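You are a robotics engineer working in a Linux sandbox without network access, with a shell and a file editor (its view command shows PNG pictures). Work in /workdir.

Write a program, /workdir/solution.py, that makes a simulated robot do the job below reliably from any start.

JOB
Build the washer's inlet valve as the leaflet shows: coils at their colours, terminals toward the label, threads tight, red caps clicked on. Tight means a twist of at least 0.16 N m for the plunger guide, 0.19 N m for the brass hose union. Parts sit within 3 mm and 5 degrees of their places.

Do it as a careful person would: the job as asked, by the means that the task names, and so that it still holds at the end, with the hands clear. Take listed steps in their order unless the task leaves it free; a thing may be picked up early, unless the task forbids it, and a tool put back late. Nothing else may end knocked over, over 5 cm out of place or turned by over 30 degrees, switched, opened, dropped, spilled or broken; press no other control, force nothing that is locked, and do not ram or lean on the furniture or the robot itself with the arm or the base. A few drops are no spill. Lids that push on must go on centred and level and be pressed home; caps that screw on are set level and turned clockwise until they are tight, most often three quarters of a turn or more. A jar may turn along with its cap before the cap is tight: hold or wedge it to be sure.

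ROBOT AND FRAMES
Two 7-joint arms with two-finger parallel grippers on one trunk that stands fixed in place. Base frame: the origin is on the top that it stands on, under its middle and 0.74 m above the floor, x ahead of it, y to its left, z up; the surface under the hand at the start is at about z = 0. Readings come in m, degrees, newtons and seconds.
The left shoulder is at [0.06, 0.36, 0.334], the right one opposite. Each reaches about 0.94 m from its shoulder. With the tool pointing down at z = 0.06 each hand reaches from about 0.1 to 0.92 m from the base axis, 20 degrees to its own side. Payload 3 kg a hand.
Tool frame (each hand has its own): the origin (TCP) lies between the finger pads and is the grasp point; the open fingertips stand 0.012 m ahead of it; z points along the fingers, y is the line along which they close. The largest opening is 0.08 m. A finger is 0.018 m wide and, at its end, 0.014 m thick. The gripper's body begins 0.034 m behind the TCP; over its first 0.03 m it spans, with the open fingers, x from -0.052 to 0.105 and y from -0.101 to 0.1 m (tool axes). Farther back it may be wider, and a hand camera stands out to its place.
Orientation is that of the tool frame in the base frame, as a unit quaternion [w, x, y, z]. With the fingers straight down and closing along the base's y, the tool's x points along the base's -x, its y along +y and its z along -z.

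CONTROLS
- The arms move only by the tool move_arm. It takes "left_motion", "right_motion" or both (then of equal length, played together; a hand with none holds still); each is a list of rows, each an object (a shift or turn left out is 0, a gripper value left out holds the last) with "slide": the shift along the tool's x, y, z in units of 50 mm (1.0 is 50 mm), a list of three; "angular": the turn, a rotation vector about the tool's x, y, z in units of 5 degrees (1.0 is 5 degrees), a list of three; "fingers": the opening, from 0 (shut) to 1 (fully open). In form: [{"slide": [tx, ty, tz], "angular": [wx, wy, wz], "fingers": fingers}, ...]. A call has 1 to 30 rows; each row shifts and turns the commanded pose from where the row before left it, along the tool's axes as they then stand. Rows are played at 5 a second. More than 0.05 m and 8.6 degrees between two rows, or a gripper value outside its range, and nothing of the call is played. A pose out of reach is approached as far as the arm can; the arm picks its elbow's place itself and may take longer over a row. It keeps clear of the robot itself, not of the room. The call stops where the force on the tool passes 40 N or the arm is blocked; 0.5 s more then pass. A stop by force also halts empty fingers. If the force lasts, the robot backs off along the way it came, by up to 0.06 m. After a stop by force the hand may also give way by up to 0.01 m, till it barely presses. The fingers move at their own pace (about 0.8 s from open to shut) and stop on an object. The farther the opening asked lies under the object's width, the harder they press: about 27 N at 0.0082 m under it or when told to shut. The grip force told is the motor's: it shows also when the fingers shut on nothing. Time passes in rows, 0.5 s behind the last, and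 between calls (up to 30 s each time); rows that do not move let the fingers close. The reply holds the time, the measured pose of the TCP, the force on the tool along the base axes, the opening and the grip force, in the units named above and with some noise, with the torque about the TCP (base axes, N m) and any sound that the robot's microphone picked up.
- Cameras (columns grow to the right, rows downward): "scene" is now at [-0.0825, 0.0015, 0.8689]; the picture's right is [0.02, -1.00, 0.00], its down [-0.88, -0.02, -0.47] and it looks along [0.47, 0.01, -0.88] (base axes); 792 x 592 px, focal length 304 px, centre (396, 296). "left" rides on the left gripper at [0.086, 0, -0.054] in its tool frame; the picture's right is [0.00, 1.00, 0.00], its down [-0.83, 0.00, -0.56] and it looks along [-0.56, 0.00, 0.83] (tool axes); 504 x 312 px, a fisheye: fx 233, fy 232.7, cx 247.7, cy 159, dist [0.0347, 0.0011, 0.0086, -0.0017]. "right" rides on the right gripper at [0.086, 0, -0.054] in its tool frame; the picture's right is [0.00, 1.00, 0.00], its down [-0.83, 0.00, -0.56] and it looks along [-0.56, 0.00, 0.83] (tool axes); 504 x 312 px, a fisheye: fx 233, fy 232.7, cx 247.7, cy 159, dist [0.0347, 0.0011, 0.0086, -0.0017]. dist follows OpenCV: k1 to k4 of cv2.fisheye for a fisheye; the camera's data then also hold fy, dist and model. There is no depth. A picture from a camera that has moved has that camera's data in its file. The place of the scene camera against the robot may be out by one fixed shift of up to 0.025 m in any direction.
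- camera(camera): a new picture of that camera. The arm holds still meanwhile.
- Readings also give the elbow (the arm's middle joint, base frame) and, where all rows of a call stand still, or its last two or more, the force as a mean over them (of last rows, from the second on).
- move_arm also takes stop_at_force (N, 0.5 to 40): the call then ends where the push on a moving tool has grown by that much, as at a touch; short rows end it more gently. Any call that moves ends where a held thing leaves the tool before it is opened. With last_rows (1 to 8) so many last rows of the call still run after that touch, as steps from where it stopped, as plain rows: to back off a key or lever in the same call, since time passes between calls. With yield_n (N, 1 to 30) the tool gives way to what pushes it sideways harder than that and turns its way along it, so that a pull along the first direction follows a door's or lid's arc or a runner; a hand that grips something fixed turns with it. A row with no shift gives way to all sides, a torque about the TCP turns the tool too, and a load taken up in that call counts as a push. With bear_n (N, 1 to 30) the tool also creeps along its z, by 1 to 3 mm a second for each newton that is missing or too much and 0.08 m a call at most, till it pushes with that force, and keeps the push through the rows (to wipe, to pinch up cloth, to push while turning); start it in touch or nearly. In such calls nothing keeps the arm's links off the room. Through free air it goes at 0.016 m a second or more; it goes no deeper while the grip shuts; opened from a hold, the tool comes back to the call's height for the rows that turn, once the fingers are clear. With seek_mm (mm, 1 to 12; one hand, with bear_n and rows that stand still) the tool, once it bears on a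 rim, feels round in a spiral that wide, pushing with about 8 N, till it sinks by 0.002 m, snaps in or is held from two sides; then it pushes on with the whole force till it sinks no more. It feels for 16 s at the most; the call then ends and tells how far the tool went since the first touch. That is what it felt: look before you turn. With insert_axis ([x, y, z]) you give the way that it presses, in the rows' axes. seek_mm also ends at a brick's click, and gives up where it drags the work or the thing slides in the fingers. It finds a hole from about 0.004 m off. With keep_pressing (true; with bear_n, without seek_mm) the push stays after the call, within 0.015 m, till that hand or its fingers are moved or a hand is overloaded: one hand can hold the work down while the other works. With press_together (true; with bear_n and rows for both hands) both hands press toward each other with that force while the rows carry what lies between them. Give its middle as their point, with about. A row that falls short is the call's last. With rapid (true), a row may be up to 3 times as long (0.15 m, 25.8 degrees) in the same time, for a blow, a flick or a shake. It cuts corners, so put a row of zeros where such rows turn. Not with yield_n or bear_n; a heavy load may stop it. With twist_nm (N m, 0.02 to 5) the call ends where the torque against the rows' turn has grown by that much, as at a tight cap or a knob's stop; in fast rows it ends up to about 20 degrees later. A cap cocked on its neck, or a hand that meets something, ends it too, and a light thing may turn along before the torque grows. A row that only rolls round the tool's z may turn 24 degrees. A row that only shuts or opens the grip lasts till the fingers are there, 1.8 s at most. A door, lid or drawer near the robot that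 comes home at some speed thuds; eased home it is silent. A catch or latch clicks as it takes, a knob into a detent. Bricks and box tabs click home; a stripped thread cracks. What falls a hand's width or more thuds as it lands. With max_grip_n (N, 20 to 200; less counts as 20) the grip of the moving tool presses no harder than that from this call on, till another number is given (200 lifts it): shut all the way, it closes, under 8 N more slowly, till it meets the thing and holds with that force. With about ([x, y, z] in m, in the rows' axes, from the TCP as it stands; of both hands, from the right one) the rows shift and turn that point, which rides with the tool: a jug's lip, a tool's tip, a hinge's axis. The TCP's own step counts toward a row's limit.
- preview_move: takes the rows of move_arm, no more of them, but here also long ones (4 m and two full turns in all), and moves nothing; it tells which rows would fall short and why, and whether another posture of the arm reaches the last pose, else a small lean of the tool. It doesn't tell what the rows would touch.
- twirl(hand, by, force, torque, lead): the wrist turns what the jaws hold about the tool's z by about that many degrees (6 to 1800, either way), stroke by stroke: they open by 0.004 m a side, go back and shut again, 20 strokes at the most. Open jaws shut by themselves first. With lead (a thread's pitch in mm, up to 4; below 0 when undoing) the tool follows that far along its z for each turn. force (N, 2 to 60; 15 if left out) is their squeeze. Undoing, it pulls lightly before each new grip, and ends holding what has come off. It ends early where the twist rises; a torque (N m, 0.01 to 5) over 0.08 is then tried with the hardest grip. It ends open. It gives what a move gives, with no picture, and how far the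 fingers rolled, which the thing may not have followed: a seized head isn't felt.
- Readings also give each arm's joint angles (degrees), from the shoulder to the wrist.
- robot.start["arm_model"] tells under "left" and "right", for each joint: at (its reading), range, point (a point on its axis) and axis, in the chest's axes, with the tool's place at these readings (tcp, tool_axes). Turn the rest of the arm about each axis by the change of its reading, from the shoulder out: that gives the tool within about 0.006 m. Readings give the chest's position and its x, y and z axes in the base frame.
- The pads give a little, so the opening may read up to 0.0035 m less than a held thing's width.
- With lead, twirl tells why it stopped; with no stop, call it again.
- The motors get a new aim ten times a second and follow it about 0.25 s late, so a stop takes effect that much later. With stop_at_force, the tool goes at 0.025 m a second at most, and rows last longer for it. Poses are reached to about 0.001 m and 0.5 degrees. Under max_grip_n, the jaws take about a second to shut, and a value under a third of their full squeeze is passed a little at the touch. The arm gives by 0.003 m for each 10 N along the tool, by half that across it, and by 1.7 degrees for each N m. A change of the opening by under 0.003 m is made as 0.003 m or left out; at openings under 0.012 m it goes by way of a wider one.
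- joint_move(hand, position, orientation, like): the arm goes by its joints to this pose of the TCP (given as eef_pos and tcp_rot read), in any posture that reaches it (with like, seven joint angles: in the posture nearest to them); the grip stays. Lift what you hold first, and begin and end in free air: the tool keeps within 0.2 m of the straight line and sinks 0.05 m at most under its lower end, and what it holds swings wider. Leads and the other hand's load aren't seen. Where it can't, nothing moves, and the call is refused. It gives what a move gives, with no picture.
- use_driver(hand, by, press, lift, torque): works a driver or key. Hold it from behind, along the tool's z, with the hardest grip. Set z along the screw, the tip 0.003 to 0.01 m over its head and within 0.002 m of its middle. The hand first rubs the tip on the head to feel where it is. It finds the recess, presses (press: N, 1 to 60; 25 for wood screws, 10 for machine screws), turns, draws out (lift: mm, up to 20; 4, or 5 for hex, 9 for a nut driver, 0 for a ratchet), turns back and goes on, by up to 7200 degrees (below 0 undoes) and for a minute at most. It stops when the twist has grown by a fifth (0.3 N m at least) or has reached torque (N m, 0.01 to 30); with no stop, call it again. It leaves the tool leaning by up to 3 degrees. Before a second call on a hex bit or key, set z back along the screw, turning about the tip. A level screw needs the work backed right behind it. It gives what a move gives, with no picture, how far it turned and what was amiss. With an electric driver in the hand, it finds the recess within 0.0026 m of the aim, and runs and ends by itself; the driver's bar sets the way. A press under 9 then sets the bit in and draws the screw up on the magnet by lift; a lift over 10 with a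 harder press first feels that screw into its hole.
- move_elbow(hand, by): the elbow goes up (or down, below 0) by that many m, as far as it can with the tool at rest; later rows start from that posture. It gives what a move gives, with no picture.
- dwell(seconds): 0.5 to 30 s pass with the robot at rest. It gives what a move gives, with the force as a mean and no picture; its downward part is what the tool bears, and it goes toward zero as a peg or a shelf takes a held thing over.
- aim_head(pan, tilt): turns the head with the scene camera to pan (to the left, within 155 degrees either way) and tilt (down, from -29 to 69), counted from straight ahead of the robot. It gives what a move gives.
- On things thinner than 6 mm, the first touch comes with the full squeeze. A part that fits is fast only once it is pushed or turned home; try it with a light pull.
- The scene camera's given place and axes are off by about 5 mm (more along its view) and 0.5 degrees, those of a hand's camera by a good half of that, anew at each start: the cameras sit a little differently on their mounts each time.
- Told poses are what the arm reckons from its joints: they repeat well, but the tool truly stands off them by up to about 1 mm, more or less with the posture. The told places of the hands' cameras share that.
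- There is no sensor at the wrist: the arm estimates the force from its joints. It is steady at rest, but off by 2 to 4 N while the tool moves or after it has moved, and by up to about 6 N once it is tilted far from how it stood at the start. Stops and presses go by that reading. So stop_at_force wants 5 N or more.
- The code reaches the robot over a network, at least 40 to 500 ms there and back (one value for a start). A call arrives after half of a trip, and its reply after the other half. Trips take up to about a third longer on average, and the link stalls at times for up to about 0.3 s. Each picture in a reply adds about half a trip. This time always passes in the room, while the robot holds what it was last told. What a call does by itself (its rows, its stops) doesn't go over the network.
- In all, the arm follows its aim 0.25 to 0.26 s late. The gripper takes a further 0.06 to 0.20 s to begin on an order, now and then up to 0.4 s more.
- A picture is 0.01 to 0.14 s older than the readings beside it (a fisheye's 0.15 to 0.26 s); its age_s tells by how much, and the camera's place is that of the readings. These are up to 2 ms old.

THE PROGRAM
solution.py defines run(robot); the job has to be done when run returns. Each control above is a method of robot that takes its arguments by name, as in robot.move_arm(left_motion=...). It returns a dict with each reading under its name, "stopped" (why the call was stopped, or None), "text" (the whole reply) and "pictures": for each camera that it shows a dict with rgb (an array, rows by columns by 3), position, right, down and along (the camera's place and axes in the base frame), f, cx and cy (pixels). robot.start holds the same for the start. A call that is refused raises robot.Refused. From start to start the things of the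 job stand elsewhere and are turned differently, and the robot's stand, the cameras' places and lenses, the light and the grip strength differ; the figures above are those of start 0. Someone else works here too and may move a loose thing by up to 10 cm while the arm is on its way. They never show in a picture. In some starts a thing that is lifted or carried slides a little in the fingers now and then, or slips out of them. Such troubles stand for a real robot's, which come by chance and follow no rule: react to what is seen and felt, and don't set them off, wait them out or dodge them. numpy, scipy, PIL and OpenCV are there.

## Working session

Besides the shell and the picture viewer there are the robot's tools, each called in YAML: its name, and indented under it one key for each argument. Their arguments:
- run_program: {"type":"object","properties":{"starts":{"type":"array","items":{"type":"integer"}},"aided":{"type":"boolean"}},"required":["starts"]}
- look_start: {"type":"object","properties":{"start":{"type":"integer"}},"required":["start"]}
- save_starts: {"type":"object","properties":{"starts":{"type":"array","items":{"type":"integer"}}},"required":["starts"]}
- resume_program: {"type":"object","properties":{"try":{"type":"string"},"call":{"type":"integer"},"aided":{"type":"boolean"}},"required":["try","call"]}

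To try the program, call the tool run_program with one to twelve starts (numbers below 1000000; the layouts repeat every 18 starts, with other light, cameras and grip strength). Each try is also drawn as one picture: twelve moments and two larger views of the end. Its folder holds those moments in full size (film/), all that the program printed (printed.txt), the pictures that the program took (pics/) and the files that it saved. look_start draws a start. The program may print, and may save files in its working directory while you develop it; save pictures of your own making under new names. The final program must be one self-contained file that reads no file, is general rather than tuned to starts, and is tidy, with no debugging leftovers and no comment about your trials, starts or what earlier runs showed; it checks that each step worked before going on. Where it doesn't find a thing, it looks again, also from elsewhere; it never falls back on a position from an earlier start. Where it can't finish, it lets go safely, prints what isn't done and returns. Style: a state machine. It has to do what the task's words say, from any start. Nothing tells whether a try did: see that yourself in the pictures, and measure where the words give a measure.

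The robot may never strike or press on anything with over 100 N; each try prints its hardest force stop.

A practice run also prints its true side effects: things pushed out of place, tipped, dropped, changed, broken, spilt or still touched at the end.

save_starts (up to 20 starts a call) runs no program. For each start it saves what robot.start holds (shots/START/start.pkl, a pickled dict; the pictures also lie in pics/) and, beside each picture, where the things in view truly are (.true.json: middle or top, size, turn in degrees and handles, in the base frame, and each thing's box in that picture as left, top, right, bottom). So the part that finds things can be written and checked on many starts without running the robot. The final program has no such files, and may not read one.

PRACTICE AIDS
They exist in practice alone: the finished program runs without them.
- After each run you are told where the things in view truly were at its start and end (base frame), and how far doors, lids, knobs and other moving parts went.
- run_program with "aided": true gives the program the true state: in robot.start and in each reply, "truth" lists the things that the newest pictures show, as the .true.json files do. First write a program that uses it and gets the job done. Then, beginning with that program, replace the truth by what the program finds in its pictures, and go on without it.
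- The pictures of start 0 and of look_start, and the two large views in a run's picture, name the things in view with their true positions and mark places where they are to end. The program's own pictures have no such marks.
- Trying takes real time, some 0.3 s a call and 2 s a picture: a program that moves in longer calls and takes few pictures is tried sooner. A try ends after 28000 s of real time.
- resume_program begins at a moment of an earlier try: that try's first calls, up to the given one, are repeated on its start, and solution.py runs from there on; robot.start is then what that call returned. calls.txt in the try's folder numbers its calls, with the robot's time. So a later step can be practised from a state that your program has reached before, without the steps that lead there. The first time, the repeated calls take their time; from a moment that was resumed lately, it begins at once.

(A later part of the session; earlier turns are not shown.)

run_program:
  starts: [29,30,31,32,33,34]

```text
start 29: the program crashed; ended at 1253 s after 452 calls; force stops 0; side effects: none; picture: runs/051_start29/film.png
truly, at the start (base frame, m): rubber diaphragm middle [0.244, 0.307, 0.011], turned 74.0 degrees; steel plunger middle [0.245, 0.238, 0.021], turned 74.0 degrees; blue coil middle [0.353, -0.262, 0.017], turned -92.0 degrees; rubber diaphragm middle [0.288, 0.294, 0.011], turned 74.0 degrees; steel plunger middle [0.293, 0.224, 0.021], turned 74.0 degrees; yellow coil middle [0.428, -0.273, 0.017], turned -106.0 degrees; rubber diaphragm middle [0.332, 0.281, 0.011], turned 74.0 degrees; steel plunger middle [0.341, 0.21, 0.021], turned 74.0 degrees; green coil middle [0.278, -0.248, 0.017], turned -96.0 degrees; clamp bar middle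 [0.474, -0.002, 0.017], turned -87.0 degrees; flow limiter middle [0.383, 0.266, 0.017], turned 74.0 degrees; mesh strainer middle [0.408, 0.19, 0.015], turned 74.0 degrees; plunger guide middle [0.286, -0.183, 0.033], turned 80.0 degrees; plunger guide middle [0.351, -0.195, 0.033], turned 80.0 degrees; plunger guide middle [0.416, -0.206, 0.033], turned 80.0 degrees; push cap middle [0.483, -0.217, 0.012], turned 80.0 degrees
truly, at the end (base frame, m): rubber diaphragm middle [0.365, -0.058, 0.053], turned 72.0 degrees; steel plunger middle [0.365, -0.059, 0.068], turned 74.0 degrees; blue coil middle [0.353, -0.262, 0.017], turned -92.0 degrees; rubber diaphragm middle [0.365, 0.0, 0.053], turned 109.0 degrees; steel plunger middle [0.365, 0.0, 0.068], turned 75.0 degrees; yellow coil middle [0.428, -0.273, 0.017], turned -106.0 degrees; rubber diaphragm middle [0.366, 0.058, 0.053], turned 84.0 degrees; steel plunger middle [0.366, 0.058, 0.068], turned 83.0 degrees; green coil middle [0.278, -0.248, 0.017], turned -96.0 degrees; clamp bar middle [0.209, -0.028, 0.003], turned -105.0 degrees; flow limiter middle [0.383, 0.267, 0.017], turned 74.0 degrees; mesh strainer middle [0.408, 0.191, 0.015], turned 74.0 degrees; plunger guide middle [0.286, -0.183, 0.033], turned 80.0 degrees; plunger guide middle [0.373, -0.023, 0.069], turned 66.0 degrees; plunger guide middle [0.365, 0.058, 0.071], turned 91.0 degrees; push cap middle [0.483, -0.217, 0.012], turned 80.0 degrees
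GRASP: the diaphragm is not in the fingers
CHECK: the plunger guide is not seen at its place
dev limit

start 30: the program ran to its end; ended at 1970 s after 844 calls; force stops 0; side effects: none; picture: runs/051_start30/film.png
truly, at the start (base frame, m): rubber diaphragm middle [0.19, 0.255, 0.011], turned 105.0 degrees; steel plunger middle [0.227, 0.197, 0.021], turned 105.0 degrees; blue coil middle [0.346, -0.284, 0.017], turned -80.0 degrees; rubber diaphragm middle [0.235, 0.268, 0.011], turned 105.0 degrees; steel plunger middle [0.275, 0.21, 0.021], turned 105.0 degrees; yellow coil middle [0.422, -0.279, 0.017], turned -94.0 degrees; rubber diaphragm middle [0.279, 0.28, 0.011], turned 105.0 degrees; steel plunger middle [0.324, 0.224, 0.021], turned 105.0 degrees; green coil middle [0.27, -0.286, 0.017], turned -84.0 degrees; clamp bar middle [0.475, -0.019, 0.017], turned -90.0 degrees; flow limiter middle [0.33, 0.294, 0.017], turned 105.0 degrees; mesh strainer middle [0.391, 0.243, 0.015], turned 105.0 degrees; plunger guide middle [0.264, -0.22, 0.033], turned 92.0 degrees; plunger guide middle [0.33, -0.218, 0.033], turned 92.0 degrees; plunger guide middle [0.396, -0.216, 0.033], turned 92.0 degrees; push cap middle [0.464, -0.213, 0.012], turned 92.0 degrees
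truly, at the end (base frame, m): blue coil middle [0.358, 0.058, 0.076], turned -90.0 degrees; yellow coil middle [0.358, 0.0, 0.076], turned -89.0 degrees; green coil middle [0.359, -0.058, 0.076], turned -90.0 degrees; clamp bar middle [0.365, 0.001, 0.092], turned -90.0 degrees; flow limiter middle [0.302, 0.0, 0.049], turned 90.0 degrees; mesh strainer middle [0.303, -0.001, 0.066], turned 45.0 degrees; plunger guide middle [0.365, -0.058, 0.071], turned 92.0 degrees; plunger guide middle [0.365, 0.0, 0.071], turned 91.0 degrees; plunger guide middle [0.365, 0.058, 0.071], turned 108.0 degrees; push cap middle [0.365, 0.102, 0.102], turned 92.0 degrees; push cap middle [0.365, -0.102, 0.102], turned 92.0 degrees; brass hose union middle [0.303, 0.0, 0.069], turned 110.0 degrees; thumb nut middle [0.323, 0.612, 0.088], turned -90.0 degrees; pump housing middle [0.311, 0.56, 0.091], turned -90.0 degrees; thumb nut middle [0.323, 0.508, 0.088], turned -90.0 degrees; red scrap tray middle [0.333, 0.73, 0.015], turned -90.0 degrees
LOCATE: the diaphragm is no longer where it was
The inlet valve is built.

start 31: the program crashed; ended at 1907 s after 866 calls; force stops 0; side effects: none; picture: runs/051_start31/film.png
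truly, at the start (base frame, m): rubber diaphragm middle [0.223, 0.292, 0.011], turned 85.0 degrees; blue coil middle [0.337, -0.286, 0.017], turned -72.0 degrees; rubber diaphragm middle [0.269, 0.288, 0.011], turned 85.0 degrees; steel plunger middle [0.288, 0.221, 0.021], turned 85.0 degrees; yellow coil middle [0.412, -0.271, 0.017], turned -86.0 degrees; rubber diaphragm middle [0.315, 0.285, 0.011], turned 85.0 degrees; steel plunger middle [0.338, 0.217, 0.021], turned 85.0 degrees; green coil middle [0.262, -0.299, 0.017], turned -76.0 degrees; clamp bar middle [0.468, 0.038, 0.017], turned -82.0 degrees; flow limiter middle [0.368, 0.28, 0.017], turned 85.0 degrees; mesh strainer middle [0.407, 0.211, 0.015], turned 85.0 degrees; plunger guide middle [0.247, -0.236, 0.033], turned 100.0 degrees; plunger guide middle [0.312, -0.224, 0.033], turned 100.0 degrees; plunger guide middle [0.377, -0.212, 0.033], turned 100.0 degrees; push cap middle [0.444, -0.199, 0.012], turned 100.0 degrees; push cap middle [0.462, -0.257, 0.012], turned 100.0 degrees
truly, at the end (base frame, m): blue coil middle [0.358, 0.058, 0.076], turned -90.0 degrees; yellow coil middle [0.358, 0.0, 0.076], turned -88.0 degrees; green coil middle [0.359, -0.058, 0.076], turned -90.0 degrees; clamp bar middle [0.364, 0.001, 0.092], turned -90.0 degrees; plunger guide middle [0.365, 0.0, 0.071], turned 101.0 degrees; plunger guide middle [0.365, 0.058, 0.071], turned 102.0 degrees; plunger guide middle [0.365, -0.058, 0.071], turned -165.0 degrees; push cap middle [0.365, 0.102, 0.102], turned 102.0 degrees; push cap middle [0.365, -0.102, 0.102], turned 101.0 degrees; brass hose union middle [0.303, 0.0, 0.074], turned 87.0 degrees; bar rest middle [0.468, 0.038, 0.007], turned -82.0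 degrees; grey seal tray middle [0.316, 0.254, 0.007], turned -95.0 degrees; grey coil tray middle [0.347, -0.253, 0.006], turned -80.0 degrees; inlet valve leaflet middle [0.625, -0.013, 0.133], turned -93.0 degrees; new impeller middle [0.313, 0.42, 0.012], turned -70.0 degrees
INSERT: the part slipped out of the fingers
GRASP: the fingers met something on their way down
dev limit

start 32: the program ran to its end; ended at 1675 s after 849 calls; force stops 1, the hardest at 40 N; side effects: none; picture: runs/051_start32/film.png
truly, at the start (base frame, m): rubber diaphragm middle [0.166, 0.255, 0.011], turned 99.0 degrees; blue coil middle [0.296, -0.298, 0.017], turned -73.0 degrees; rubber diaphragm middle [0.211, 0.263, 0.011], turned 99.0 degrees; yellow coil middle [0.371, -0.284, 0.017], turned -87.0 degrees; rubber diaphragm middle [0.257, 0.27, 0.011], turned 99.0 degrees; green coil middle [0.221, -0.31, 0.017], turned -77.0 degrees; clamp bar middle [0.461, 0.006, 0.017], turned -92.0 degrees; flow limiter middle [0.309, 0.279, 0.017], turned 99.0 degrees; mesh strainer middle [0.364, 0.221, 0.015], turned 99.0 degrees; plunger guide middle [0.207, -0.246, 0.033], turned 99.0 degrees; plunger guide middle [0.272, -0.235, 0.033], turned 99.0 degrees; plunger guide middle [0.337, -0.225, 0.033], turned 99.0 degrees; push cap middle [0.404, -0.214, 0.012], turned 99.0 degrees; push cap middle [0.422, -0.271, 0.012], turned 99.0 degrees; brass hose union middle [0.36, 0.287, 0.032], turned 99.0 degrees; inlet valve leaflet middle [0.624, -0.089, 0.133], turned -92.0 degrees
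truly, at the end (base frame, m): blue coil middle [0.358, 0.058, 0.076], turned -90.0 degrees; yellow coil middle [0.358, 0.0, 0.076], turned -90.0 degrees; green coil middle [0.359, -0.057, 0.076], turned -91.0 degrees; clamp bar middle [0.366, -0.001, 0.092], turned -90.0 degrees; mesh strainer middle [0.303, -0.001, 0.066], turned 53.0 degrees; plunger guide middle [0.365, -0.058, 0.071], turned 100.0 degrees; plunger guide middle [0.365, 0.0, 0.071], turned 103.0 degrees; plunger guide middle [0.365, 0.058, 0.071], turned 99.0 degrees; push cap middle [0.365, -0.102, 0.102], turned 94.0 degrees; push cap middle [0.365, 0.102, 0.102], turned 95.0 degrees; brass hose union middle [0.303, 0.0, 0.069], turned 100.0 degrees; thumb nut middle [0.323, 0.612, 0.088], turned -90.0 degrees; pump housing middle [0.311, 0.56, 0.091], turned -90.0 degrees; thumb nut middle [0.323, 0.508, 0.088], turned -90.0 degrees; red scrap tray middle [0.333, 0.73, 0.015], turned -90.0 degrees; drain pump leaflet middle [0.612, 0.56, 0.133], turned -90.0 degrees
LOCATE: the left hand did not get where it was sent
The inlet valve is built.

start 33: the program ran to its end; ended at 1544 s after 634 calls; force stops 0; side effects: none; picture: runs/051_start33/film.png
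truly, at the start (base frame, m): rubber diaphragm middle [0.227, -0.205, 0.011], turned 80.0 degrees; steel plunger middle [0.235, -0.273, 0.021], turned 80.0 degrees; blue coil middle [0.245, -0.776, 0.017], turned -84.0 degrees; rubber diaphragm middle [0.272, -0.213, 0.011], turned 80.0 degrees; steel plunger middle [0.284, -0.282, 0.021], turned 80.0 degrees; yellow coil middle [0.321, -0.777, 0.017], turned -98.0 degrees; rubber diaphragm middle [0.318, -0.221, 0.011], turned 80.0 degrees; steel plunger middle [0.333, -0.291, 0.021], turned 80.0 degrees; green coil middle [0.169, -0.773, 0.017], turned -88.0 degrees; clamp bar middle [0.471, -0.526, 0.017], turned -92.0 degrees; flow limiter middle [0.37, -0.23, 0.017], turned 80.0 degrees; mesh strainer middle [0.402, -0.303, 0.015], turned 80.0 degrees; plunger guide middle [0.167, -0.707, 0.033], turned 88.0 degrees; plunger guide middle [0.233, -0.709, 0.033], turned 88.0 degrees; plunger guide middle [0.299, -0.712, 0.033], turned 88.0 degrees; push cap middle [0.367, -0.714, 0.012], turned 88.0 degrees
truly, at the end (base frame, m): rubber diaphragm middle [0.365, -0.558, 0.053], turned -126.0 degrees; steel plunger middle [0.365, -0.5, 0.063], turned 79.0 degrees; blue coil middle [0.245, -0.776, 0.017], turned -84.0 degrees; rubber diaphragm middle [0.483, -0.469, 0.01], turned 72.0 degrees; steel plunger middle [0.414, -0.458, 0.017], turned 142.0 degrees; yellow coil middle [0.321, -0.777, 0.017], turned -98.0 degrees; rubber diaphragm middle [0.365, -0.442, 0.053], turned 32.0 degrees; steel plunger middle [0.365, -0.443, 0.068], turned 80.0 degrees; green coil middle [0.169, -0.773, 0.017], turned -88.0 degrees; clamp bar middle [0.207, -0.875, 0.003], turned -180.0 degrees; flow limiter middle [0.37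, -0.23, 0.017], turned 80.0 degrees; mesh strainer middle [0.402, -0.303, 0.015], turned 80.0 degrees; plunger guide middle [0.167, -0.707, 0.033], turned 88.0 degrees; plunger guide middle [0.233, -0.709, 0.033], turned 88.0 degrees; plunger guide middle [0.299, -0.712, 0.033], turned 88.0 degrees; push cap middle [0.367, -0.714, 0.012], turned 88.0 degrees
INSERT: the diaphragm is not in the fingers
CHECK: the plunger is not seen at its place
GRASP: the fingers met something on their way down
GRASP: the fingers met something on their way down
GRASP: the fingers met something on their way down
CHOOSE: no arm reaches the next part
The next part is not found or can not be taken.
Not done: plunger, plunger guide, plunger guide, plunger guide, blue coil, yellow coil, green coil, clamp bar, red cap, red cap, flow limiter, strainer, hose union

start 34: the program crashed; ended at 1323 s after 615 calls; force stops 0; side effects: none; picture: runs/051_start34/film.png
truly, at the start (base frame, m): rubber diaphragm middle [0.209, -0.247, 0.011], turned 93.0 degrees; steel plunger middle [0.232, -0.312, 0.021], turned 93.0 degrees; blue coil middle [0.205, -0.762, 0.017], turned -99.0 degrees; rubber diaphragm middle [0.255, -0.245, 0.011], turned 93.0 degrees; steel plunger middle [0.282, -0.309, 0.021], turned 93.0 degrees; yellow coil middle [0.278, -0.783, 0.017], turned -113.0 degrees; rubber diaphragm middle [0.301, -0.242, 0.011], turned 93.0 degrees; steel plunger middle [0.332, -0.307, 0.021], turned 93.0 degrees; green coil middle [0.132, -0.739, 0.017], turned -103.0 degrees; clamp bar middle [0.477, -0.506, 0.017], turned -102.0 degrees; flow limiter middle [0.353, -0.24, 0.017], turned 93.0 degrees; mesh strainer middle [0.402, -0.304, 0.015], turned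 93.0 degrees; plunger guide middle [0.149, -0.675, 0.033], turned 73.0 degrees; plunger guide middle [0.212, -0.695, 0.033], turned 73.0 degrees; plunger guide middle [0.275, -0.715, 0.033], turned 73.0 degrees; push cap middle [0.339, -0.735, 0.012], turned 73.0 degrees
truly, at the end (base frame, m): blue coil middle [0.359, -0.442, 0.076], turned -90.0 degrees; steel plunger middle [0.365, -0.5, 0.068], turned 98.0 degrees; yellow coil middle [0.359, -0.5, 0.076], turned -90.0 degrees; rubber diaphragm middle [0.365, -0.442, 0.053], turned 78.0 degrees; steel plunger middle [0.365, -0.442, 0.068], turned 93.0 degrees; green coil middle [0.359, -0.558, 0.076], turned -90.0 degrees; clamp bar middle [0.365, -0.5, 0.092], turned -90.0 degrees; flow limiter middle [0.353, -0.24, 0.017], turned 93.0 degrees; mesh strainer middle [0.402, -0.304, 0.015], turned 93.0 degrees; plunger guide middle [0.365, -0.558, 0.071], turned 73.0 degrees; plunger guide middle [0.365, -0.442, 0.071], turned 70.0 degrees; plunger guide middle [0.365, -0.5, 0.071], turned 74.0 degrees; push cap middle [0.365, -0.398, 0.102], turned 73.0 degrees; push cap middle [0.365, -0.602, 0.102], turned 73.0 degrees; brass hose union middle [0.405, -0.237, 0.032], turned 93.0 degrees; bar rest middle [0.476, -0.506, 0.007], turned -102.0 degrees
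dev limit
```

```bash
cd /workdir; ls runs | tail -12; wc -l w/src/*.py; cat w/lg.sh; cat w/src/z_dbg.py
```

```text
049_start11
049_start13
049_start14
049_start17
050_start11
050_start28
051_start29
051_start30
051_start31
051_start32
051_start33
051_start34
    80 w/src/a_head.py
   164 w/src/b_shape.py
   143 w/src/c_models.py
   290 w/src/d_view.py
    86 w/src/e_room.py
   184 w/src/f_arm.py
   133 w/src/g_find.py
   365 w/src/h_bench.py
   540 w/src/i_job.py
    68 w/src/z_dbg.py
  2053 total
grep -v preview /workdir/runs/$1/log.txt | grep -E '^(####|==|!!|dropped|   confirm|   TRUTH|   drag|   ends|   met|   STOP|   go)' | awk '{k=substr($0,1,2)} k=="=="&&p=="=="{n++;next} {if(n)print "   (+"n" plans)";n=0;p=k;print}' | cut -c1-${2:-220}
#DBG-FILE
import time as _time
np.set_printoptions(suppress=True, precision=1, linewidth=220)
import os as _os
def say(*a):
    t=' '.join(f'{x:.2f}' if isinstance(x,(float,np.floating)) else str(x) for x in a)
    if _os.getcwd()=='/workdir' and _os.environ.get('DEV'): print(t)
    else: open('log.txt','a').write(t+'\n')
_n=[0]
def snap(name,view,things,centre=None,r=60,s=3):
    im=view.rgb[...,::-1].astype(np.float32);o=np.zeros(2)
    if centre is not None:
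        c=view.project(centre).astype(int);im=cv2.getRectSubPix(im,(2*r+1,2*r+1),(float(c[0]),float(c[1])));o=c-r
    im=cv2.resize(np.clip(im*230/np.percentile(im,98),0,255).astype(np.uint8),None,fx=s,fy=s,interpolation=cv2.INTER_CUBIC)
    for t in things:
        for p in ((view.edges(t,[u for u in things if u is not t]+view.covers)[1]-o+0.5)*s-0.5): cv2.circle(im,(int(round(p[0])),int(round(p[1]))),0,(0,255,255),-1)
    _n[0]+=1
    im=im[::-1,::-1].copy();cv2.putText(im,f'{_n[0]} {name}',(3,13),0,0.45,(0,0,255),1)
    cv2.imwrite(f'dbg_{_n[0]:03d}_{name.replace(" ","_")}.jpg',im)
def six(a,b):
    d=inverse(a)@b;return np.r_[d[:3,3],rotation_vector(d)]
import pickle as _pickle
RESUME=None;_t0=_os.times()[4]
class Counted:
    def __init__(self,r): self._r=r;self.n=0;self.start=r.start;self.Refused=r.Refused
    def __getattr__(self,k):
        def f(**a):
            if self.n>1700 or _os.times()[4]-_t0>1500: raise SystemExit('dev limit')
            self.n+=1;return getattr(self._r,k)(**a)
        return f
def _table(job):
    t={'robot':job.robot,'VALVE':VALVE,'RESTS':RESTS,'HOLDER':HOLDER}
    t.update({k:v for k,v in globals().items() if isinstance(v,type) and k in ('Thing','Part','Shape','Arm','Bench','Plan','View','Kind')})
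    for k in [DIAPHRAGM,PLUNGER,GUIDE,BAR,CAP,LIMITER,STRAINER,UNION,*COILS.values()]: t[k.name]=k;t[k.name+' shape']=k.shape
    t.update({'S'+s.name:s for s in State});t.update({k.name+' fallen':v[0] for k,v in FALLEN.items() if v[0] is not k.shape})
    return t
def dev_save(job,state):
    if state.name not in('CHOOSE','RECOVER','SEARCH','RUN_DOWN','TIGHTEN'): return
    ids={id(v):k for k,v in _table(job).items()}
    class P(_pickle.Pickler):
        def persistent_id(self,o): return ids.get(id(o))
    d=dict(job.__dict__);d['near_view']=None;views=job.bench.views;job.bench.views=[None]*bool(views);g=job.bench.ground
    first=not _os.path.exists('ground.npz')
    if first and np.ndim(g): np.savez_compressed('ground.npz',g=np.float16(g))
    job.bench.ground=None
    P(open(f'st_{job.robot.n}.pkl','wb')).dump((state.name,job.robot.n,d));job.bench.views=views;job.bench.ground=g
    say(f'[{job.robot.n}]') if state.name!='CHOOSE' else None
def dev_dump(job,f,obj):
    ids={id(v):k for k,v in _table(job).items()}
    class P(_pickle.Pickler):
        def persistent_id(self,o): return ids.get(id(o))
    P(open(f,'wb')).dump(obj)
def dev_read(job,f):
    t=_table(job)
    class U(_pickle.Unpickler):
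        def persistent_load(self,k): return t[k]
    return U(open(f,'rb')).load()
def dev_load(job,f):
    t=_table(job)
    class U(_pickle.Unpickler):
        def persistent_load(self,k): return t[k]
    name,n,d=U(open(f,'rb')).load();job.__dict__.update(d);job.bench.ground=np.load(_os.path.dirname(f)+'/ground.npz')['g'].astype(float)
    job.robot.n=n;return State[name]
def dev_resume(job,state):
    if not RESUME: return state
    state=dev_load(job,RESUME)
    for a in job.bench.arms: a.call('dwell',seconds=0.5)
    return state
```

```bash
cd /workdir; cat w/src/i_job.py
```

```text
# ---------------------------------------------------------------- the job

class State(Enum):
    FIND_VALVE = auto()
    SURVEY = auto()
    CHOOSE = auto()
    SEARCH = auto()
    LOCATE = auto()
    DRAG = auto()
    GRASP = auto()
    INSERT = auto()
    SET_DOWN = auto()
    CHECK = auto()
    SQUARE = auto()
    RUN_DOWN = auto()
    TIGHTEN = auto()
    RECOVER = auto()
    FINISH = auto()
    DONE = auto()


class Job:
    """Each state is a method of the same name that gives the next state. A Trouble leads to RECOVER."""
    TRIES = 16        # so many plans and troubles are borne for one part
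    SLIPPING = 22     # N: with this grip the fingers slip on a nut at about twice the twist that counts as tight

    def __init__(self, robot):
        self.robot, self.bench = robot, Bench(robot)
        self.steps = None                       # what is still to be fitted
        self.plan, self.origin = None, None     # the move under way, and where its part was taken from
        self.hold = None                        # the part's pose in the tool's frame
        self.near_view, self.valve = None, None
        self.leads, self.mirages = [], []       # where to look for missing parts, and where one was seen but not got
        self.resume, self.tries = State.FIND_VALVE, 0

    def run(self):
        state = State.FIND_VALVE
        state = dev_resume(self, state)  #DBG
        while state is not State.DONE:
            dev_save(self, state)  #DBG
            try:
                state = getattr(self, state.name.lower())()
            except (Trouble, self.robot.Refused) as trouble:
                print(f'{state.name}: {trouble}')
                say(f'!! {state.name}: {trouble}')  #DBG
                self.tries += 1
                if isinstance(trouble, Dropped) and self.hold is not None:
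                    self.hold = None
                    self.lose(self.arm.pose[:3, 3])
                state = State.DONE if state is State.FINISH else State.RECOVER if self.tries < self.TRIES else State.FINISH
        if self.steps is None:
            print('Not done: nothing has been fitted.')
        elif self.steps:
            print('Not done:', ', '.join(place.kind.name for step in self.steps for place in step))
        else:
            print('The inlet valve is built.')

    @property
    def arm(self):
        return self.bench.arm

    def find_valve(self):
        """Looks with the head, with the arms put elsewhere each time, till the valve shows plainly."""
        bench, found = self.bench, []
        lookouts = [(), *((arm, arm.parking) for arm in bench.arms[::-1]),
                    *((arm, tool_pose((420, 50 * arm.sign, 380), -40 * arm.sign)) for arm in bench.arms)]
        bench.arm, bench.valve, bench.ground = None, None, TALLEST
        for lookout in lookouts:
            if lookout:
                for arm in bench.arms:
                    if arm is not lookout[0]:
                        bench.park(arm)
                bench.travel(*lookout)
            view = View(self.robot.camera(camera='scene')['pictures']['scene'])
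            found.append(find_valve(view, (220, -750), (560, 750), 3, (-8, 0, 8)))
            say('scene', found[-1][0], found[-1][1].pose[:2, 3])  #DBG
            if found[-1][0] > 0.3:
                break
        bench.valve = max(found, key=lambda pair: pair[0])[1]
        bench.ground = np.maximum(wall(bench.valve, 150), 115)
        if not bench.able():
            raise Trouble('no valve is seen within reach')
        bench.use(min(bench.able(), key=lambda arm: length(bench.valve.pose[:2, 3] - arm.shoulder)))
        self.resume = State.SURVEY
        return State.SURVEY

    def survey(self):
        """Finds the bar, the trays, the free bench, the parts on the trays and the colours of the seats."""
        bench, valve = self.bench, self.bench.valve
        views, yaw = list(bench.views), heading(valve.pose[:, 0])
        for side in (1, -1):
            views += bench.look_at(apply(valve.pose, (-40, 270 * side, 0)), 300, yaw + 20 * self.tries)
            if side > 0:
                views += bench.look_at(apply(valve.pose, (-20, 0, 30)), 200, yaw + 20 * self.tries, 15)
        colours = seat_colours(views, valve)
        bars = spot(views, BAR.shape, [turn('z', yaw + turned) for turned in range(-30, 31, 4)],
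                    apply(valve.pose, grid((60, -90), (170, 90), 2.5)) + REST_TOP * UP, 1, [valve])
        if not colours or not bars or bars[0][0] < BAR.least:
            raise Trouble('the bar or the coloured dots are not seen')
        bench.loose = [Part(BAR.shape, bars[0][1].pose, BAR)]
        bench.stands = [Thing(RESTS, shift(z=-REST_TOP) @ bars[0][1].pose)]
        bench.trays, _ = map_bench(views, valve, bench.loose + bench.stands)
        if len(bench.trays) < 2:
            raise Trouble('the trays are not seen')
        bench.ground = wall(valve, 150) + 70
        close = [view for tray in bench.trays for view in self.look_over(tray)]
        bench.trays, bench.ground = map_bench(views + close, valve, bench.loose + bench.stands)
        self.steps = leaflet(colours)
        places = np.vstack([apply(tray.pose, grid(*(tray.shape.boxes[0][:2].T * 0.9), 1.5)) for tray in bench.trays])
        bench.loose += find_parts(close, self.missing(), places + TRAY_FLOOR * UP, [valve])
        bench.stands += [Thing(HOLDER, part.pose) for part in bench.loose if part.kind is PLUNGER]
        say('survey', colours, [kind.name for kind in self.missing()], self.arm.reading['time'])  #DBG
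        self.lose(*(apply(tray.pose, (along, 0, 0)) for tray in bench.trays for along in (-70, 70)))
        self.tries = 0
        return State.CHOOSE

    def look_over(self, tray):
        ends = sorted((apply(tray.pose, (along, 0, 10)) for along in (-85, 0, 85)), key=lambda point: point[0])
        return [view for point in ends for view in self.bench.look_at(point, 190)]

    def lose(self, *points):
        """Notes that parts may be missing: they are to be looked for round the points, and then all over the bench."""
        everywhere = apply(self.bench.valve.pose, grid((-200, -320), (120, 320), 160))
        self.leads = 2 * [*points, *sorted(everywhere, key=lambda point: length(point - points[0]))]

    def missing(self):
        kinds = [place.kind for step in self.steps for place in step]
        for part in self.bench.loose:
            kinds.remove(part.kind)
        return kinds

    def seat(self, place, height, valve=None):
        """The pose of a part at its place, with its foot at that height."""
        return (self.bench.valve.pose if valve is None else valve) @ shift(z=height - place.kind.home) @ place.pose

    def place_for(self, part):
        """The next open place of a part's kind. A part that is at such a place stays with it."""
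        return min((place for step in self.steps for place in step if place.kind is part.kind),
                   key=lambda place: apart(self.seat(place, 0), part.pose) > 25)

    def seats(self, part):
        """The poses in which a part may come to rest at its place."""
        kind = part.kind
        twins = kind.twins if kind is BAR else [np.eye(4)] if kind.sides else [turn('z', yaw) for yaw in range(0, 360, 15)]
        return [self.seat(self.place_for(part), kind.rest) @ twin for twin in twins]

    def next_plan(self):
        """The plan to go on with, or None.

        The bar is moved first of all if the coils would keep the hand from it. A part that lies on the valve goes before
        the others of its step. A part that can't be fitted as it is taken is set down elsewhere first, and one that
        can't be taken is drawn out of its corner."""
        bench = self.bench
        earlier = [place for step in itertools.takewhile(lambda step: step[0].kind is not BAR, self.steps) for place in step]
        for bar in (part for part in bench.loose if part.kind is BAR and earlier):
            left = [part for part in bench.loose if part is not bar and all(part.kind is not place.kind for place in earlier)]
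            built = [Thing(place.shape, self.seat(place, place.kind.home)) for place in earlier]
            later = Relief(bench.ground, [bench.valve, *bench.trays, *bench.stands, *bench.fitted, *left, *built])
            plan = None if bench.fitting(bar, self.seats(bar), later) else bench.shunt(bar, self.seats(bar), later)
            if plan:
                return plan
        parts = [part for part in bench.loose if any(part.kind is place.kind for place in self.steps[0])]
        parts = [part for part in parts if part.pose[2, 3] > 30] or parts
        plans = [bench.fitting(part, self.seats(part), bench.relief(part)) for part in parts]
        plans = [replace(plan, place=self.place_for(plan.part)) for plan in plans if plan]
        if not any(plans):
            plans = [bench.shunt(part, self.seats(part), bench.relief(part)) for part in parts]
        if not any(plans):
            plans = [bench.drag(part) for part in parts]
        return min(filter(None, plans), key=lambda plan: plan.cost, default=None)

    def choose(self):
        """Picks the next move, and makes sure that the arm reaches both its ends."""
        self.resume = State.CHOOSE
        if self.steps and self.missing() and self.leads:
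            return State.SEARCH
        self.tries += 1
        if not self.steps or self.tries > self.TRIES:
            return State.FINISH
        for _ in range(20):
            self.plan = self.next_plan()
            if not self.plan:
                break
            p = self.plan; say(f'== [{self.robot.n}] {p.part.kind.name} t{p.arm.reading["time"]:.0f}', p.arm.side, f'cost {p.cost:.0f} at', p.part.pose[:3, 3], f'lean {lean(p.part.pose):.0f}>{lean(p.target):.0f} yaw {p.arm.split(p.take)[0]:.0f}>{p.arm.split(p.target @ p.grip)[0]:.0f} tilt {np.degrees(np.arcsin(p.take[2, 0])):.0f}>{np.degrees(np.arcsin((p.target @ p.grip)[2, 0])):.0f} aside {p.aside} to', p.target[:3, 3], 'q3', p.arm.reading[p.arm.side + '_joint angles'][2])  #DBG
            if self.bench.rehearse(self.plan):
                return State.LOCATE
        if not self.plan and not any(arm.barred for arm in self.bench.arms):
            print('The next part is not found or can not be taken.')
            return State.FINISH
        for arm in self.bench.arms:
            arm.barred.clear()
        self.tries += 3
        raise Trouble('no arm reaches the next part')

    def haunts(self, kind, centre, radius, step):
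        """Where round a centre a stray part may have its foot: on any surface, in a holder, or part way into its seat."""
        nooks = [self.seat(place, height)[:3, 3] + offset for place in self.steps[0] if place.kind is kind
                 for height in np.arange(kind.rest, kind.entry, 3) for offset in grid((-4, -4), (4, 4), 2)]
        nooks += [stand.pose[:3, 3] for stand in self.bench.stands if stand.shape is HOLDER and kind is PLUNGER
                  and all(apart(stand.pose, part.pose) > 5 for part in self.bench.loose)]
        return np.vstack([self.bench.surface(centre, radius, step), *(nook for nook in nooks if length((nook - centre)[:2]) < radius)])

    def search(self):
        """Looks round the next lead for the missing parts, and at each likely one again from close by."""
        bench, centre = self.bench, self.leads.pop(0)
        if len(bench.surface(centre, 120, 10)) < 40:
            return State.CHOOSE
        views = bench.look_round(centre * (1, 1, 0) + 20 * UP, 220, 40 * len(self.leads) + np.array([0, 120, 240]))
        for kind in self.missing():
            found = find_stray(views, kind, lies(kind), self.haunts(kind, centre, 120, 2), bench.others() + bench.stands, 5)
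            say(f'search {kind.name}', centre, *(f'{score:.2f}@{thing.middle.round()}/{lean(thing.pose):.0f}' for score, thing in found))  #DBG
            found = [thing for score, thing in found if score > 0.15 and sum(length(thing.middle - point) < 10 for point in self.mirages) < 3]
            best, part = 0.38 if kind is PLUNGER else 0.29, None
            for thing in found[:3]:
                if best < 0.42:
                    best, part = max((best, part), self.confirm(thing, kind), key=lambda pair: pair[0])
            if part:
                bench.loose.append(settle(part, kind))
        return State.CHOOSE

    def confirm(self, thing, kind):
        """Looks at a thing from both its ends and from the side. Gives the score and the pose at which it is likeliest that kind."""
        bench = self.bench
        views = bench.look_round(thing.middle, 200 if kind is BAR else 120, heading(thing.pose[:, 2]) + np.array([0, 90, 180]), -20)
        others, foot = bench.others() + bench.stands, np.array([*thing.middle[:2], thing.skin[:, 2].min()])
        near = grid((-3, -3), (3, 3), 1)
        places = np.vstack([foot + near, self.haunts(kind, foot, 6, 1)])
        groups = [[shift(*-foot) @ end.pose] for end in (thing, reverse(thing))[:2 if kind.shape.cones else 1]]
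        groups += [list(group) for _, group in itertools.groupby(lies(kind), lambda pose: round(lean(pose)))]
        found = [pair for group in groups for pair in find_stray(views, kind, group, places, others)]
        for _, thing in sorted(found, key=lambda pair: -pair[0])[:2]:
            found += [(0.9 * score, thing) for score, thing in find_stray(views, kind, propped(thing), near, others)]
        floor = min(places[:, 2]) - 2.5
        say('   confirm', *(f'{score:.2f}@{thing.middle.round(1)}/{lean(thing.pose):.0f}' for score, thing in found))  #DBG
        [snap('confirm', view, [t], t.middle, 60, 2) for view in views for _, t in sorted(found, key=lambda p: -p[0])[:1]]  #DBG
        return max((pair for pair in found if pair[1].skin[:, 2].min() > floor), key=lambda pair: pair[0], default=(0, None))

    def locate(self):
        """Looks at the part and its neighbours from just above it."""
        bench, plan = self.bench, self.plan
        part, kind = plan.part, plan.part.kind
        bench.use(plan.arm)
        bench.travel(self.arm, shift(z=max(45, part.skin[:, 2].max() + 32 - plan.take[2, 3])) @ plan.take)
        self.arm.fingers(80 if kind.sides else 50)
        view = self.near_view = self.arm.look()
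        places, spread = part.pose[:3, 3] + grid((-6, -6), (6, 6), 1), (1.5, 1.5, 0, 0, 0, 6 * (kind.sides > 0 or not part.upright))
        found = spot([view], part.shape.bare, [attitude(part.pose)], places, 1, bench.others(part), spread=spread)
        gone = [other for other in bench.loose if other is not part and apart(other.pose, part.pose) < 100
                and is_gone(view, other, bench.others(other))]
        say('   locate', [(round(float(s), 2), six(part.pose, t.pose)) for s, t in found], [other.kind.name for other in gone])  #DBG
        if not found or found[0][0] < 0.3:
            gone.append(part)
        if gone:
            snap('lost', view, gone, part.middle, 150, 2)  #DBG
            bench.loose = [other for other in bench.loose if other not in gone]
            self.lose(*(other.pose[:3, 3] for other in gone))
            raise Trouble(f'the {gone[0].kind.name} is no longer where it was')
        part.pose = found[0][1].pose
        return State.GRASP if plan.width else State.DRAG

    def drag(self):
        """Puts the shut fingertips on the part and draws it along. It is then looked for anew."""
        plan, arm = self.plan, self.arm
        arm.fingers(0)
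        arm.step(shift(z=15) @ plan.take)
        self.bench.loose.remove(plan.part)
        self.lose(plan.target[:3, 3])
        arm.lower(shift(z=-2) @ plan.take)
        say('   drag', six(plan.take, arm.pose), arm.reading['stopped'], arm.reading[arm.side + '_wrist_force'])  #DBG
        pressed = shift(z=-1) @ arm.pose
        arm.follow([pressed, *arm.line(pressed, shift(*(plan.target - plan.part.pose)[:2, 3]) @ pressed, 2)], stop_at_force=20)
        say('   drag', six(plan.take, arm.pose), arm.reading['stopped'], arm.reading[arm.side + '_wrist_force'])  #DBG
        arm.rise(50)
        arm.barred.append(plan.take)
        return State.CHOOSE

    def grasp(self):
        """Comes down round the part, shuts the fingers on it and lifts it."""
        bench, plan, arm = self.bench, self.plan, self.arm
        part, kind = plan.part, plan.part.kind
        arm.fingers(plan.opening)
        arm.go(arm.line(arm.pose, shift(z=part.skin[:, 2].max() + 20 - plan.take[2, 3]) @ plan.take, 10))
        if arm.lower(plan.take, 2.5, 8) and arm.pose[2, 3] > plan.take[2, 3] + 2:
            say('   met', six(plan.take, arm.pose), arm.reading[arm.side + '_wrist_force'], arm.reading['stopped'])  #DBG
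            arm.barred.append(plan.take)
            raise Trouble('the fingers met something on their way down')
        view = arm.look()
        before = part.pose  #DBG
        fit(part, [self.near_view, view], [1, 1, 0.7, 0, 0, 2 * bool(kind.sides)], bench.others(part), (2, 1.5, 1.2))
        snap('grasp', view, [part], part.middle)  #DBG
        say('   ends', rate([view], part), rate([view], reverse(part))) if not part.upright else None  #DBG
        if kind is CAP and not part.upright and rate([view], reverse(part)) > 1.1 * rate([view], part):
            part.pose = reverse(part).pose
            raise Trouble('the cap lies the other way round')
        hold = inverse(arm.pose) @ part.pose
        say('   grasp', rate([view], part, bench.others(part)), 'refit', six(before, part.pose), 'off', six(inverse(plan.grip), hold))  #DBG
        hold[:3, :3], hold[1, 3] = inverse(plan.grip)[:3, :3], inverse(plan.grip)[1, 3]
        for _ in range(3):
            arm.fingers(kind.width - kind.squeeze)
            say('   width', arm.opening, plan.width, arm.reading[arm.side + '_grasp_force'])  #DBG
            if arm.opening < plan.width + 2 or not plan.place:
                break
            arm.fingers(plan.opening)      # a finger has caught the wider part below
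            arm.rise(1.2)
            hold[:3, 3] -= 1.2 * arm.pose[2, :3]
        bench.loose.remove(part)
        self.origin = part.pose
        self.lose(part.middle)
        self.mirages.append(part.middle)
        if kind is not DIAPHRAGM and (not arm.holding or (plan.place and arm.opening < plan.width - 4)):
            raise Trouble(f'the fingers have not shut on the {kind.name} as they should')
        if not arm.lift(24):
            raise Trouble(f'the {kind.name} does not come along')
        self.hold = hold
        self.look_in_hand()
        self.mirages.pop()
        return State.INSERT if plan.place else State.SET_DOWN

    def carry(self, target):
        self.bench.travel(self.arm, target @ inverse(self.hold), apply(self.hold, self.plan.part.shape.skin[:, :3]))

    def look_in_hand(self):
        """Takes a picture, and learns from it how the part sits in the fingers, in which it may have slid."""
        view, part, tool = self.arm.look(), self.plan.part, self.arm.pose
        part.pose = tool @ self.hold
        fit_height(part, [view], np.arange(-11, 5, 1.0))
        pivot = shift(*tool[:3, 3]) @ turn('z', heading(np.cross(tool[:3, 1], UP)))
        fit(part, [view], [0.5, 0.3, 0.5, 0, 1.5, 0.3 * bool(part.kind.sides)], reaches=(3, 2, 1.2, 1.2), pivot=pivot)
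        say('   in hand', rate_edges([view], part), rate([view], part), six(pivot, part.pose @ inverse(tool @ self.hold) @ pivot), self.arm.opening, self.arm.reading[self.arm.side + '_grasp_force'])  #DBG
        snap('hand', view, [part], part.middle, 70, 2)  #DBG
        if not self.arm.holding and (part.kind is not DIAPHRAGM or rate_edges([view], part) < 0.3):      # soft, it is hardly felt
            raise Dropped(f'the {part.kind.name} is not in the fingers')
        self.hold = inverse(tool) @ part.pose
        return view

    def refit_valve(self, view, others):
        """The valve's pose as the working arm reckons it here."""
        valve = Thing(VALVE, self.arm.valve)
        fit(valve, [view], [0.5, 0.5, 0.3, 0, 0, 0.15], [*self.bench.fitted, *others], (2, 1.5, 1.2))
        say('   valve', six(self.arm.valve, valve.pose))  #DBG
        return valve.pose

    def sink(self, target, leeway):
        """Lowers the part till it touches, and feels for the way in where it catches. Gives whether it got to the target."""
        arm = self.arm

        def over():
            return (arm.pose @ self.hold)[2, 3] - target[2, 3]

        arm.lower(shift(z=-2) @ target @ inverse(self.hold))
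        say('   touch', over(), (arm.pose @ self.hold - target)[:2, 3], arm.reading[arm.side + '_wrist_force'], bool(arm.reading['stopped']), arm.heard)  #DBG
        if over() > leeway:
            self.look_in_hand()
        for _ in range(3):
            if over() > leeway:
                arm.press(9, seek_mm=3)
                say('   seek', over(), (arm.pose @ self.hold - target)[:2, 3], arm.reading['stopped'], arm.heard)  #DBG
            if over() > leeway:
                arm.lower(shift(z=-2 - over()) @ arm.pose)
            if apart(arm.pose @ self.hold, target) > 5:
                return False
        return over() <= leeway

    def insert(self):
        """Lowers the part onto its place; a cap is pressed till it clicks."""
        arm, plan, kind = self.arm, self.plan, self.plan.part.kind
        self.carry(shift(z=kind.entry + 12 - kind.rest) @ plan.target)
        view = self.look_in_hand()
        self.valve = self.refit_valve(view, [plan.part])
        snap('hover', view, [plan.part, Thing(VALVE, self.valve), *self.bench.fitted], None, s=2)  #DBG
        target = self.valve @ inverse(self.bench.valve.pose) @ plan.target
        for height in (7, 3):
            arm.lower(shift(z=kind.entry + height - kind.rest) @ target @ inverse(self.hold))
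        if not self.sink(target, 5 if kind is CAP else 1.5):
            arm.barred.append(plan.target @ plan.grip)
            raise Trouble(f'the {kind.name} does not go in')
        for force in (17, 24, 30):
            if kind is CAP and not arm.heard:
                arm.press(force)
                say('   press', force, (arm.pose @ self.hold - target)[:3, 3], arm.heard)  #DBG
        if kind is CAP and not arm.heard:
            raise Trouble('the cap does not click')
        self.resume = State.CHECK
        self.let_go()
        return State.CHECK

    def let_go(self):
        self.hold = None
        self.arm.fingers(self.plan.width + 6)
        self.arm.rise(self.plan.part.shape.height - self.plan.part.kind.tips + 25)

    def set_down(self):
        """Puts the part down. Unless it was upright all along, it is then looked for anew."""
        plan, part = self.plan, self.plan.part
        self.carry(shift(z=14) @ plan.target)
        self.look_in_hand()
        self.arm.lower(shift(z=4) @ plan.target @ inverse(self.hold), 2)
        self.sink(plan.target, 6)
        part.pose = shift(*(self.arm.pose @ self.hold - plan.target)[:2, 3]) @ plan.target
        self.lose(part.middle)
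        if part.upright and part.shape is part.kind.shape:
            self.bench.loose.append(part)
        self.let_go()
        return State.CHOOSE

    def seated(self, height):
        """The part if it shows at its place with its foot at that height, if need be from other sides too; else None."""
        bench, kind = self.bench, self.plan.part.kind
        due = self.seat(self.plan.place, height, self.valve)
        self.arm.fingers(60)
        views, others = [self.arm.look()], bench.others()
        for yaw in (0, -70, 70, None):
            part = Thing(kind.shape, due)
            fit_height(part, views, np.arange(-4, 13, 1.0), others)
            fit(part, views, [0.5, 0.5, 1.5, 0, 0, 3 * bool(kind.sides)], others)
            say('   check', rate_edges(views, part, others), rate(views, part, others), six(due, part.pose))  #DBG
            snap('check', views[-1], [part, *others[:1 + len(bench.fitted)]], part.middle, 90, 2)  #DBG
            if rate_edges(views, part, others) > 0.33 and apart(part.pose, due) < 1.5 and -3.5 < part.pose[2, 3] - height < 2:
                return part
            if yaw is not None:
                views += bench.look_at(part.middle, 130, yaw, unlike=views)
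        return None

    def check(self):
        """Looks whether the part stands at its place. If not, it is looked for like a fallen one."""
        kind = self.plan.part.kind
        part = self.seated(kind.rest)
        if not part:
            self.resume = State.CHOOSE
            self.lose(self.plan.target[:3, 3])
            raise Trouble(f'the {kind.name} is not seen at its place')
        if kind.sides == 4 and abs(heading((inverse(self.valve) @ part.pose)[:, 0])) > 1.3 + 0.15 * self.tries:
            return State.SQUARE
        return State.RUN_DOWN if kind.home < kind.rest else self.tick_off()

    def square(self):
        """Turns a coil true, which may roll on its guide as it is let go, by bringing the fingers just onto its faces."""
        arm, kind = self.plan.arm, self.plan.part.kind
        self.tries += 2
        if self.tries > self.TRIES:
            raise Trouble(f'the {kind.name} does not stay true')
        grip = self.seat(self.plan.place, kind.rest, self.valve) @ self.plan.grip
        self.bench.use(arm)
        arm.fingers(kind.width + 8)
        self.bench.travel(arm, shift(z=25) @ grip)
        if arm.lower(grip, 2) and arm.pose[2, 3] > grip[2, 3] + 1.5:
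            raise Trouble('the fingers met something on their way down')
        arm.fingers(kind.width)
        self.let_go()
        return State.CHECK

    def tick_off(self):
        place = self.plan.place
        self.bench.fitted.append(Part(place.shape, self.seat(place, place.kind.home), place.kind))
        self.steps[0].remove(place)
        self.steps = [step for step in self.steps if step]
        self.tries = 0
        return State.CHOOSE

    def straddle(self, grip, width, angle):
        """Brings the open fingers down round the part at its place, turned so that a stroke has room. Gives that pose."""
        arm, kind = self.plan.arm, self.plan.part.kind
        self.bench.use(arm)
        grip = self.bench.stroke(arm, grip, width + 8, angle)
        say('   stroke', arm.split(grip)[0], self.bench.relief().room(grip, width + 8))  #DBG
        arm.fingers(width + 10)
        self.bench.travel(arm, shift(z=kind.rest + kind.shape.height + 25 - grip[2, 3]) @ grip)
        if arm.lower(shift(z=9) @ grip, 2.5, 8) or (arm.lower(grip) and arm.pose[2, 3] > grip[2, 3] + 2):
            say('   met', six(grip, arm.pose), arm.reading[arm.side + '_wrist_force'], arm.reading['stopped'])  #DBG
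            raise Trouble('the fingers met something on their way down')
        return grip

    def run_down(self):
        """Spins the part down its thread by its slim top, which leaves room for long strokes."""
        self.resume = State.RUN_DOWN
        arm, kind = self.plan.arm, self.plan.part.kind
        angle, depth = 180 if kind is GUIDE else 80, kind.rest - kind.home
        grip = self.straddle(self.seat(self.plan.place, kind.rest, self.valve) @ grip_pose(kind, 0), kind.width, angle)
        for sunk in np.arange(0, depth + 1, PITCH * angle / 360):
            arm.step(shift(z=-min(sunk, depth)) @ grip)
            arm.fingers(0, self.SLIPPING)
            stopped = arm.screw(angle, 5)
            say('   run', sunk, stopped, arm.pose[2, 3] - grip[2, 3], arm.reading[arm.side + '_wrist_force'], arm.opening, arm.heard) if stopped or arm.heard else None  #DBG
            arm.fingers(kind.width + 8)
        arm.rise(kind.shape.height - kind.tips + 20)
        return State.TIGHTEN

    def tighten(self):
        """Turns the part by its nut till the twist rises twice running, and each time on till the fingers slip."""
        arm, kind = self.plan.arm, self.plan.part.kind
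        grip = self.straddle(self.seat(self.plan.place, kind.home, self.valve) @ tool_pose((0, 0, kind.shape.height - 31)), NUT, 30)
        rises = 0
        for _ in range(20):
            arm.fingers(0, self.SLIPPING)
            rises = rises + 1 if 'torque' in (arm.screw(20, 2, twist_nm=0.2) or '') else 0
            say('   turn', rises, six(grip, arm.pose), arm.opening, (arm.reading['stopped'] or '')[:60], arm.heard)  #DBG
            arm.screw(10, 2)
            arm.fingers(NUT + 8)
            if rises == 2:
                break
            arm.step(grip)
        arm.rise(68)
        if rises < 2 or not self.seated(kind.home):
            self.tries += 4
            raise Trouble(f'the {kind.name} is not tight at its seat')
        return self.tick_off()

    def recover(self):
        """Puts a part that is still held back where it came from; else lets go and takes the hand up."""
        if self.hold is not None:
            self.plan = replace(self.plan, target=self.origin, place=None)
            return State.SET_DOWN
        arm = self.arm
        if arm and arm.pose[2, 3] < 150:
            if arm.holding:
                arm.fingers(arm.opening + 8)
            arm.rise(min(50, 155 - arm.pose[2, 3]))
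        return self.resume

    def finish(self):
        """Sets down what is still held, and parks the hands."""
        if self.hold is not None:
            with contextlib.suppress(Trouble):
                self.arm.lower(shift(z=-self.arm.pose[2, 3]) @ self.arm.pose, 2)
            self.let_go()
        for arm in self.bench.arms:
            if arm.holding:
                arm.fingers(arm.opening + 8)
            try:
                self.bench.park(arm)
            except Trouble:
                self.bench.straighten(arm)
        return State.DONE


def run(robot):
    robot = Counted(robot)  #DBG
    Job(robot).run()
```

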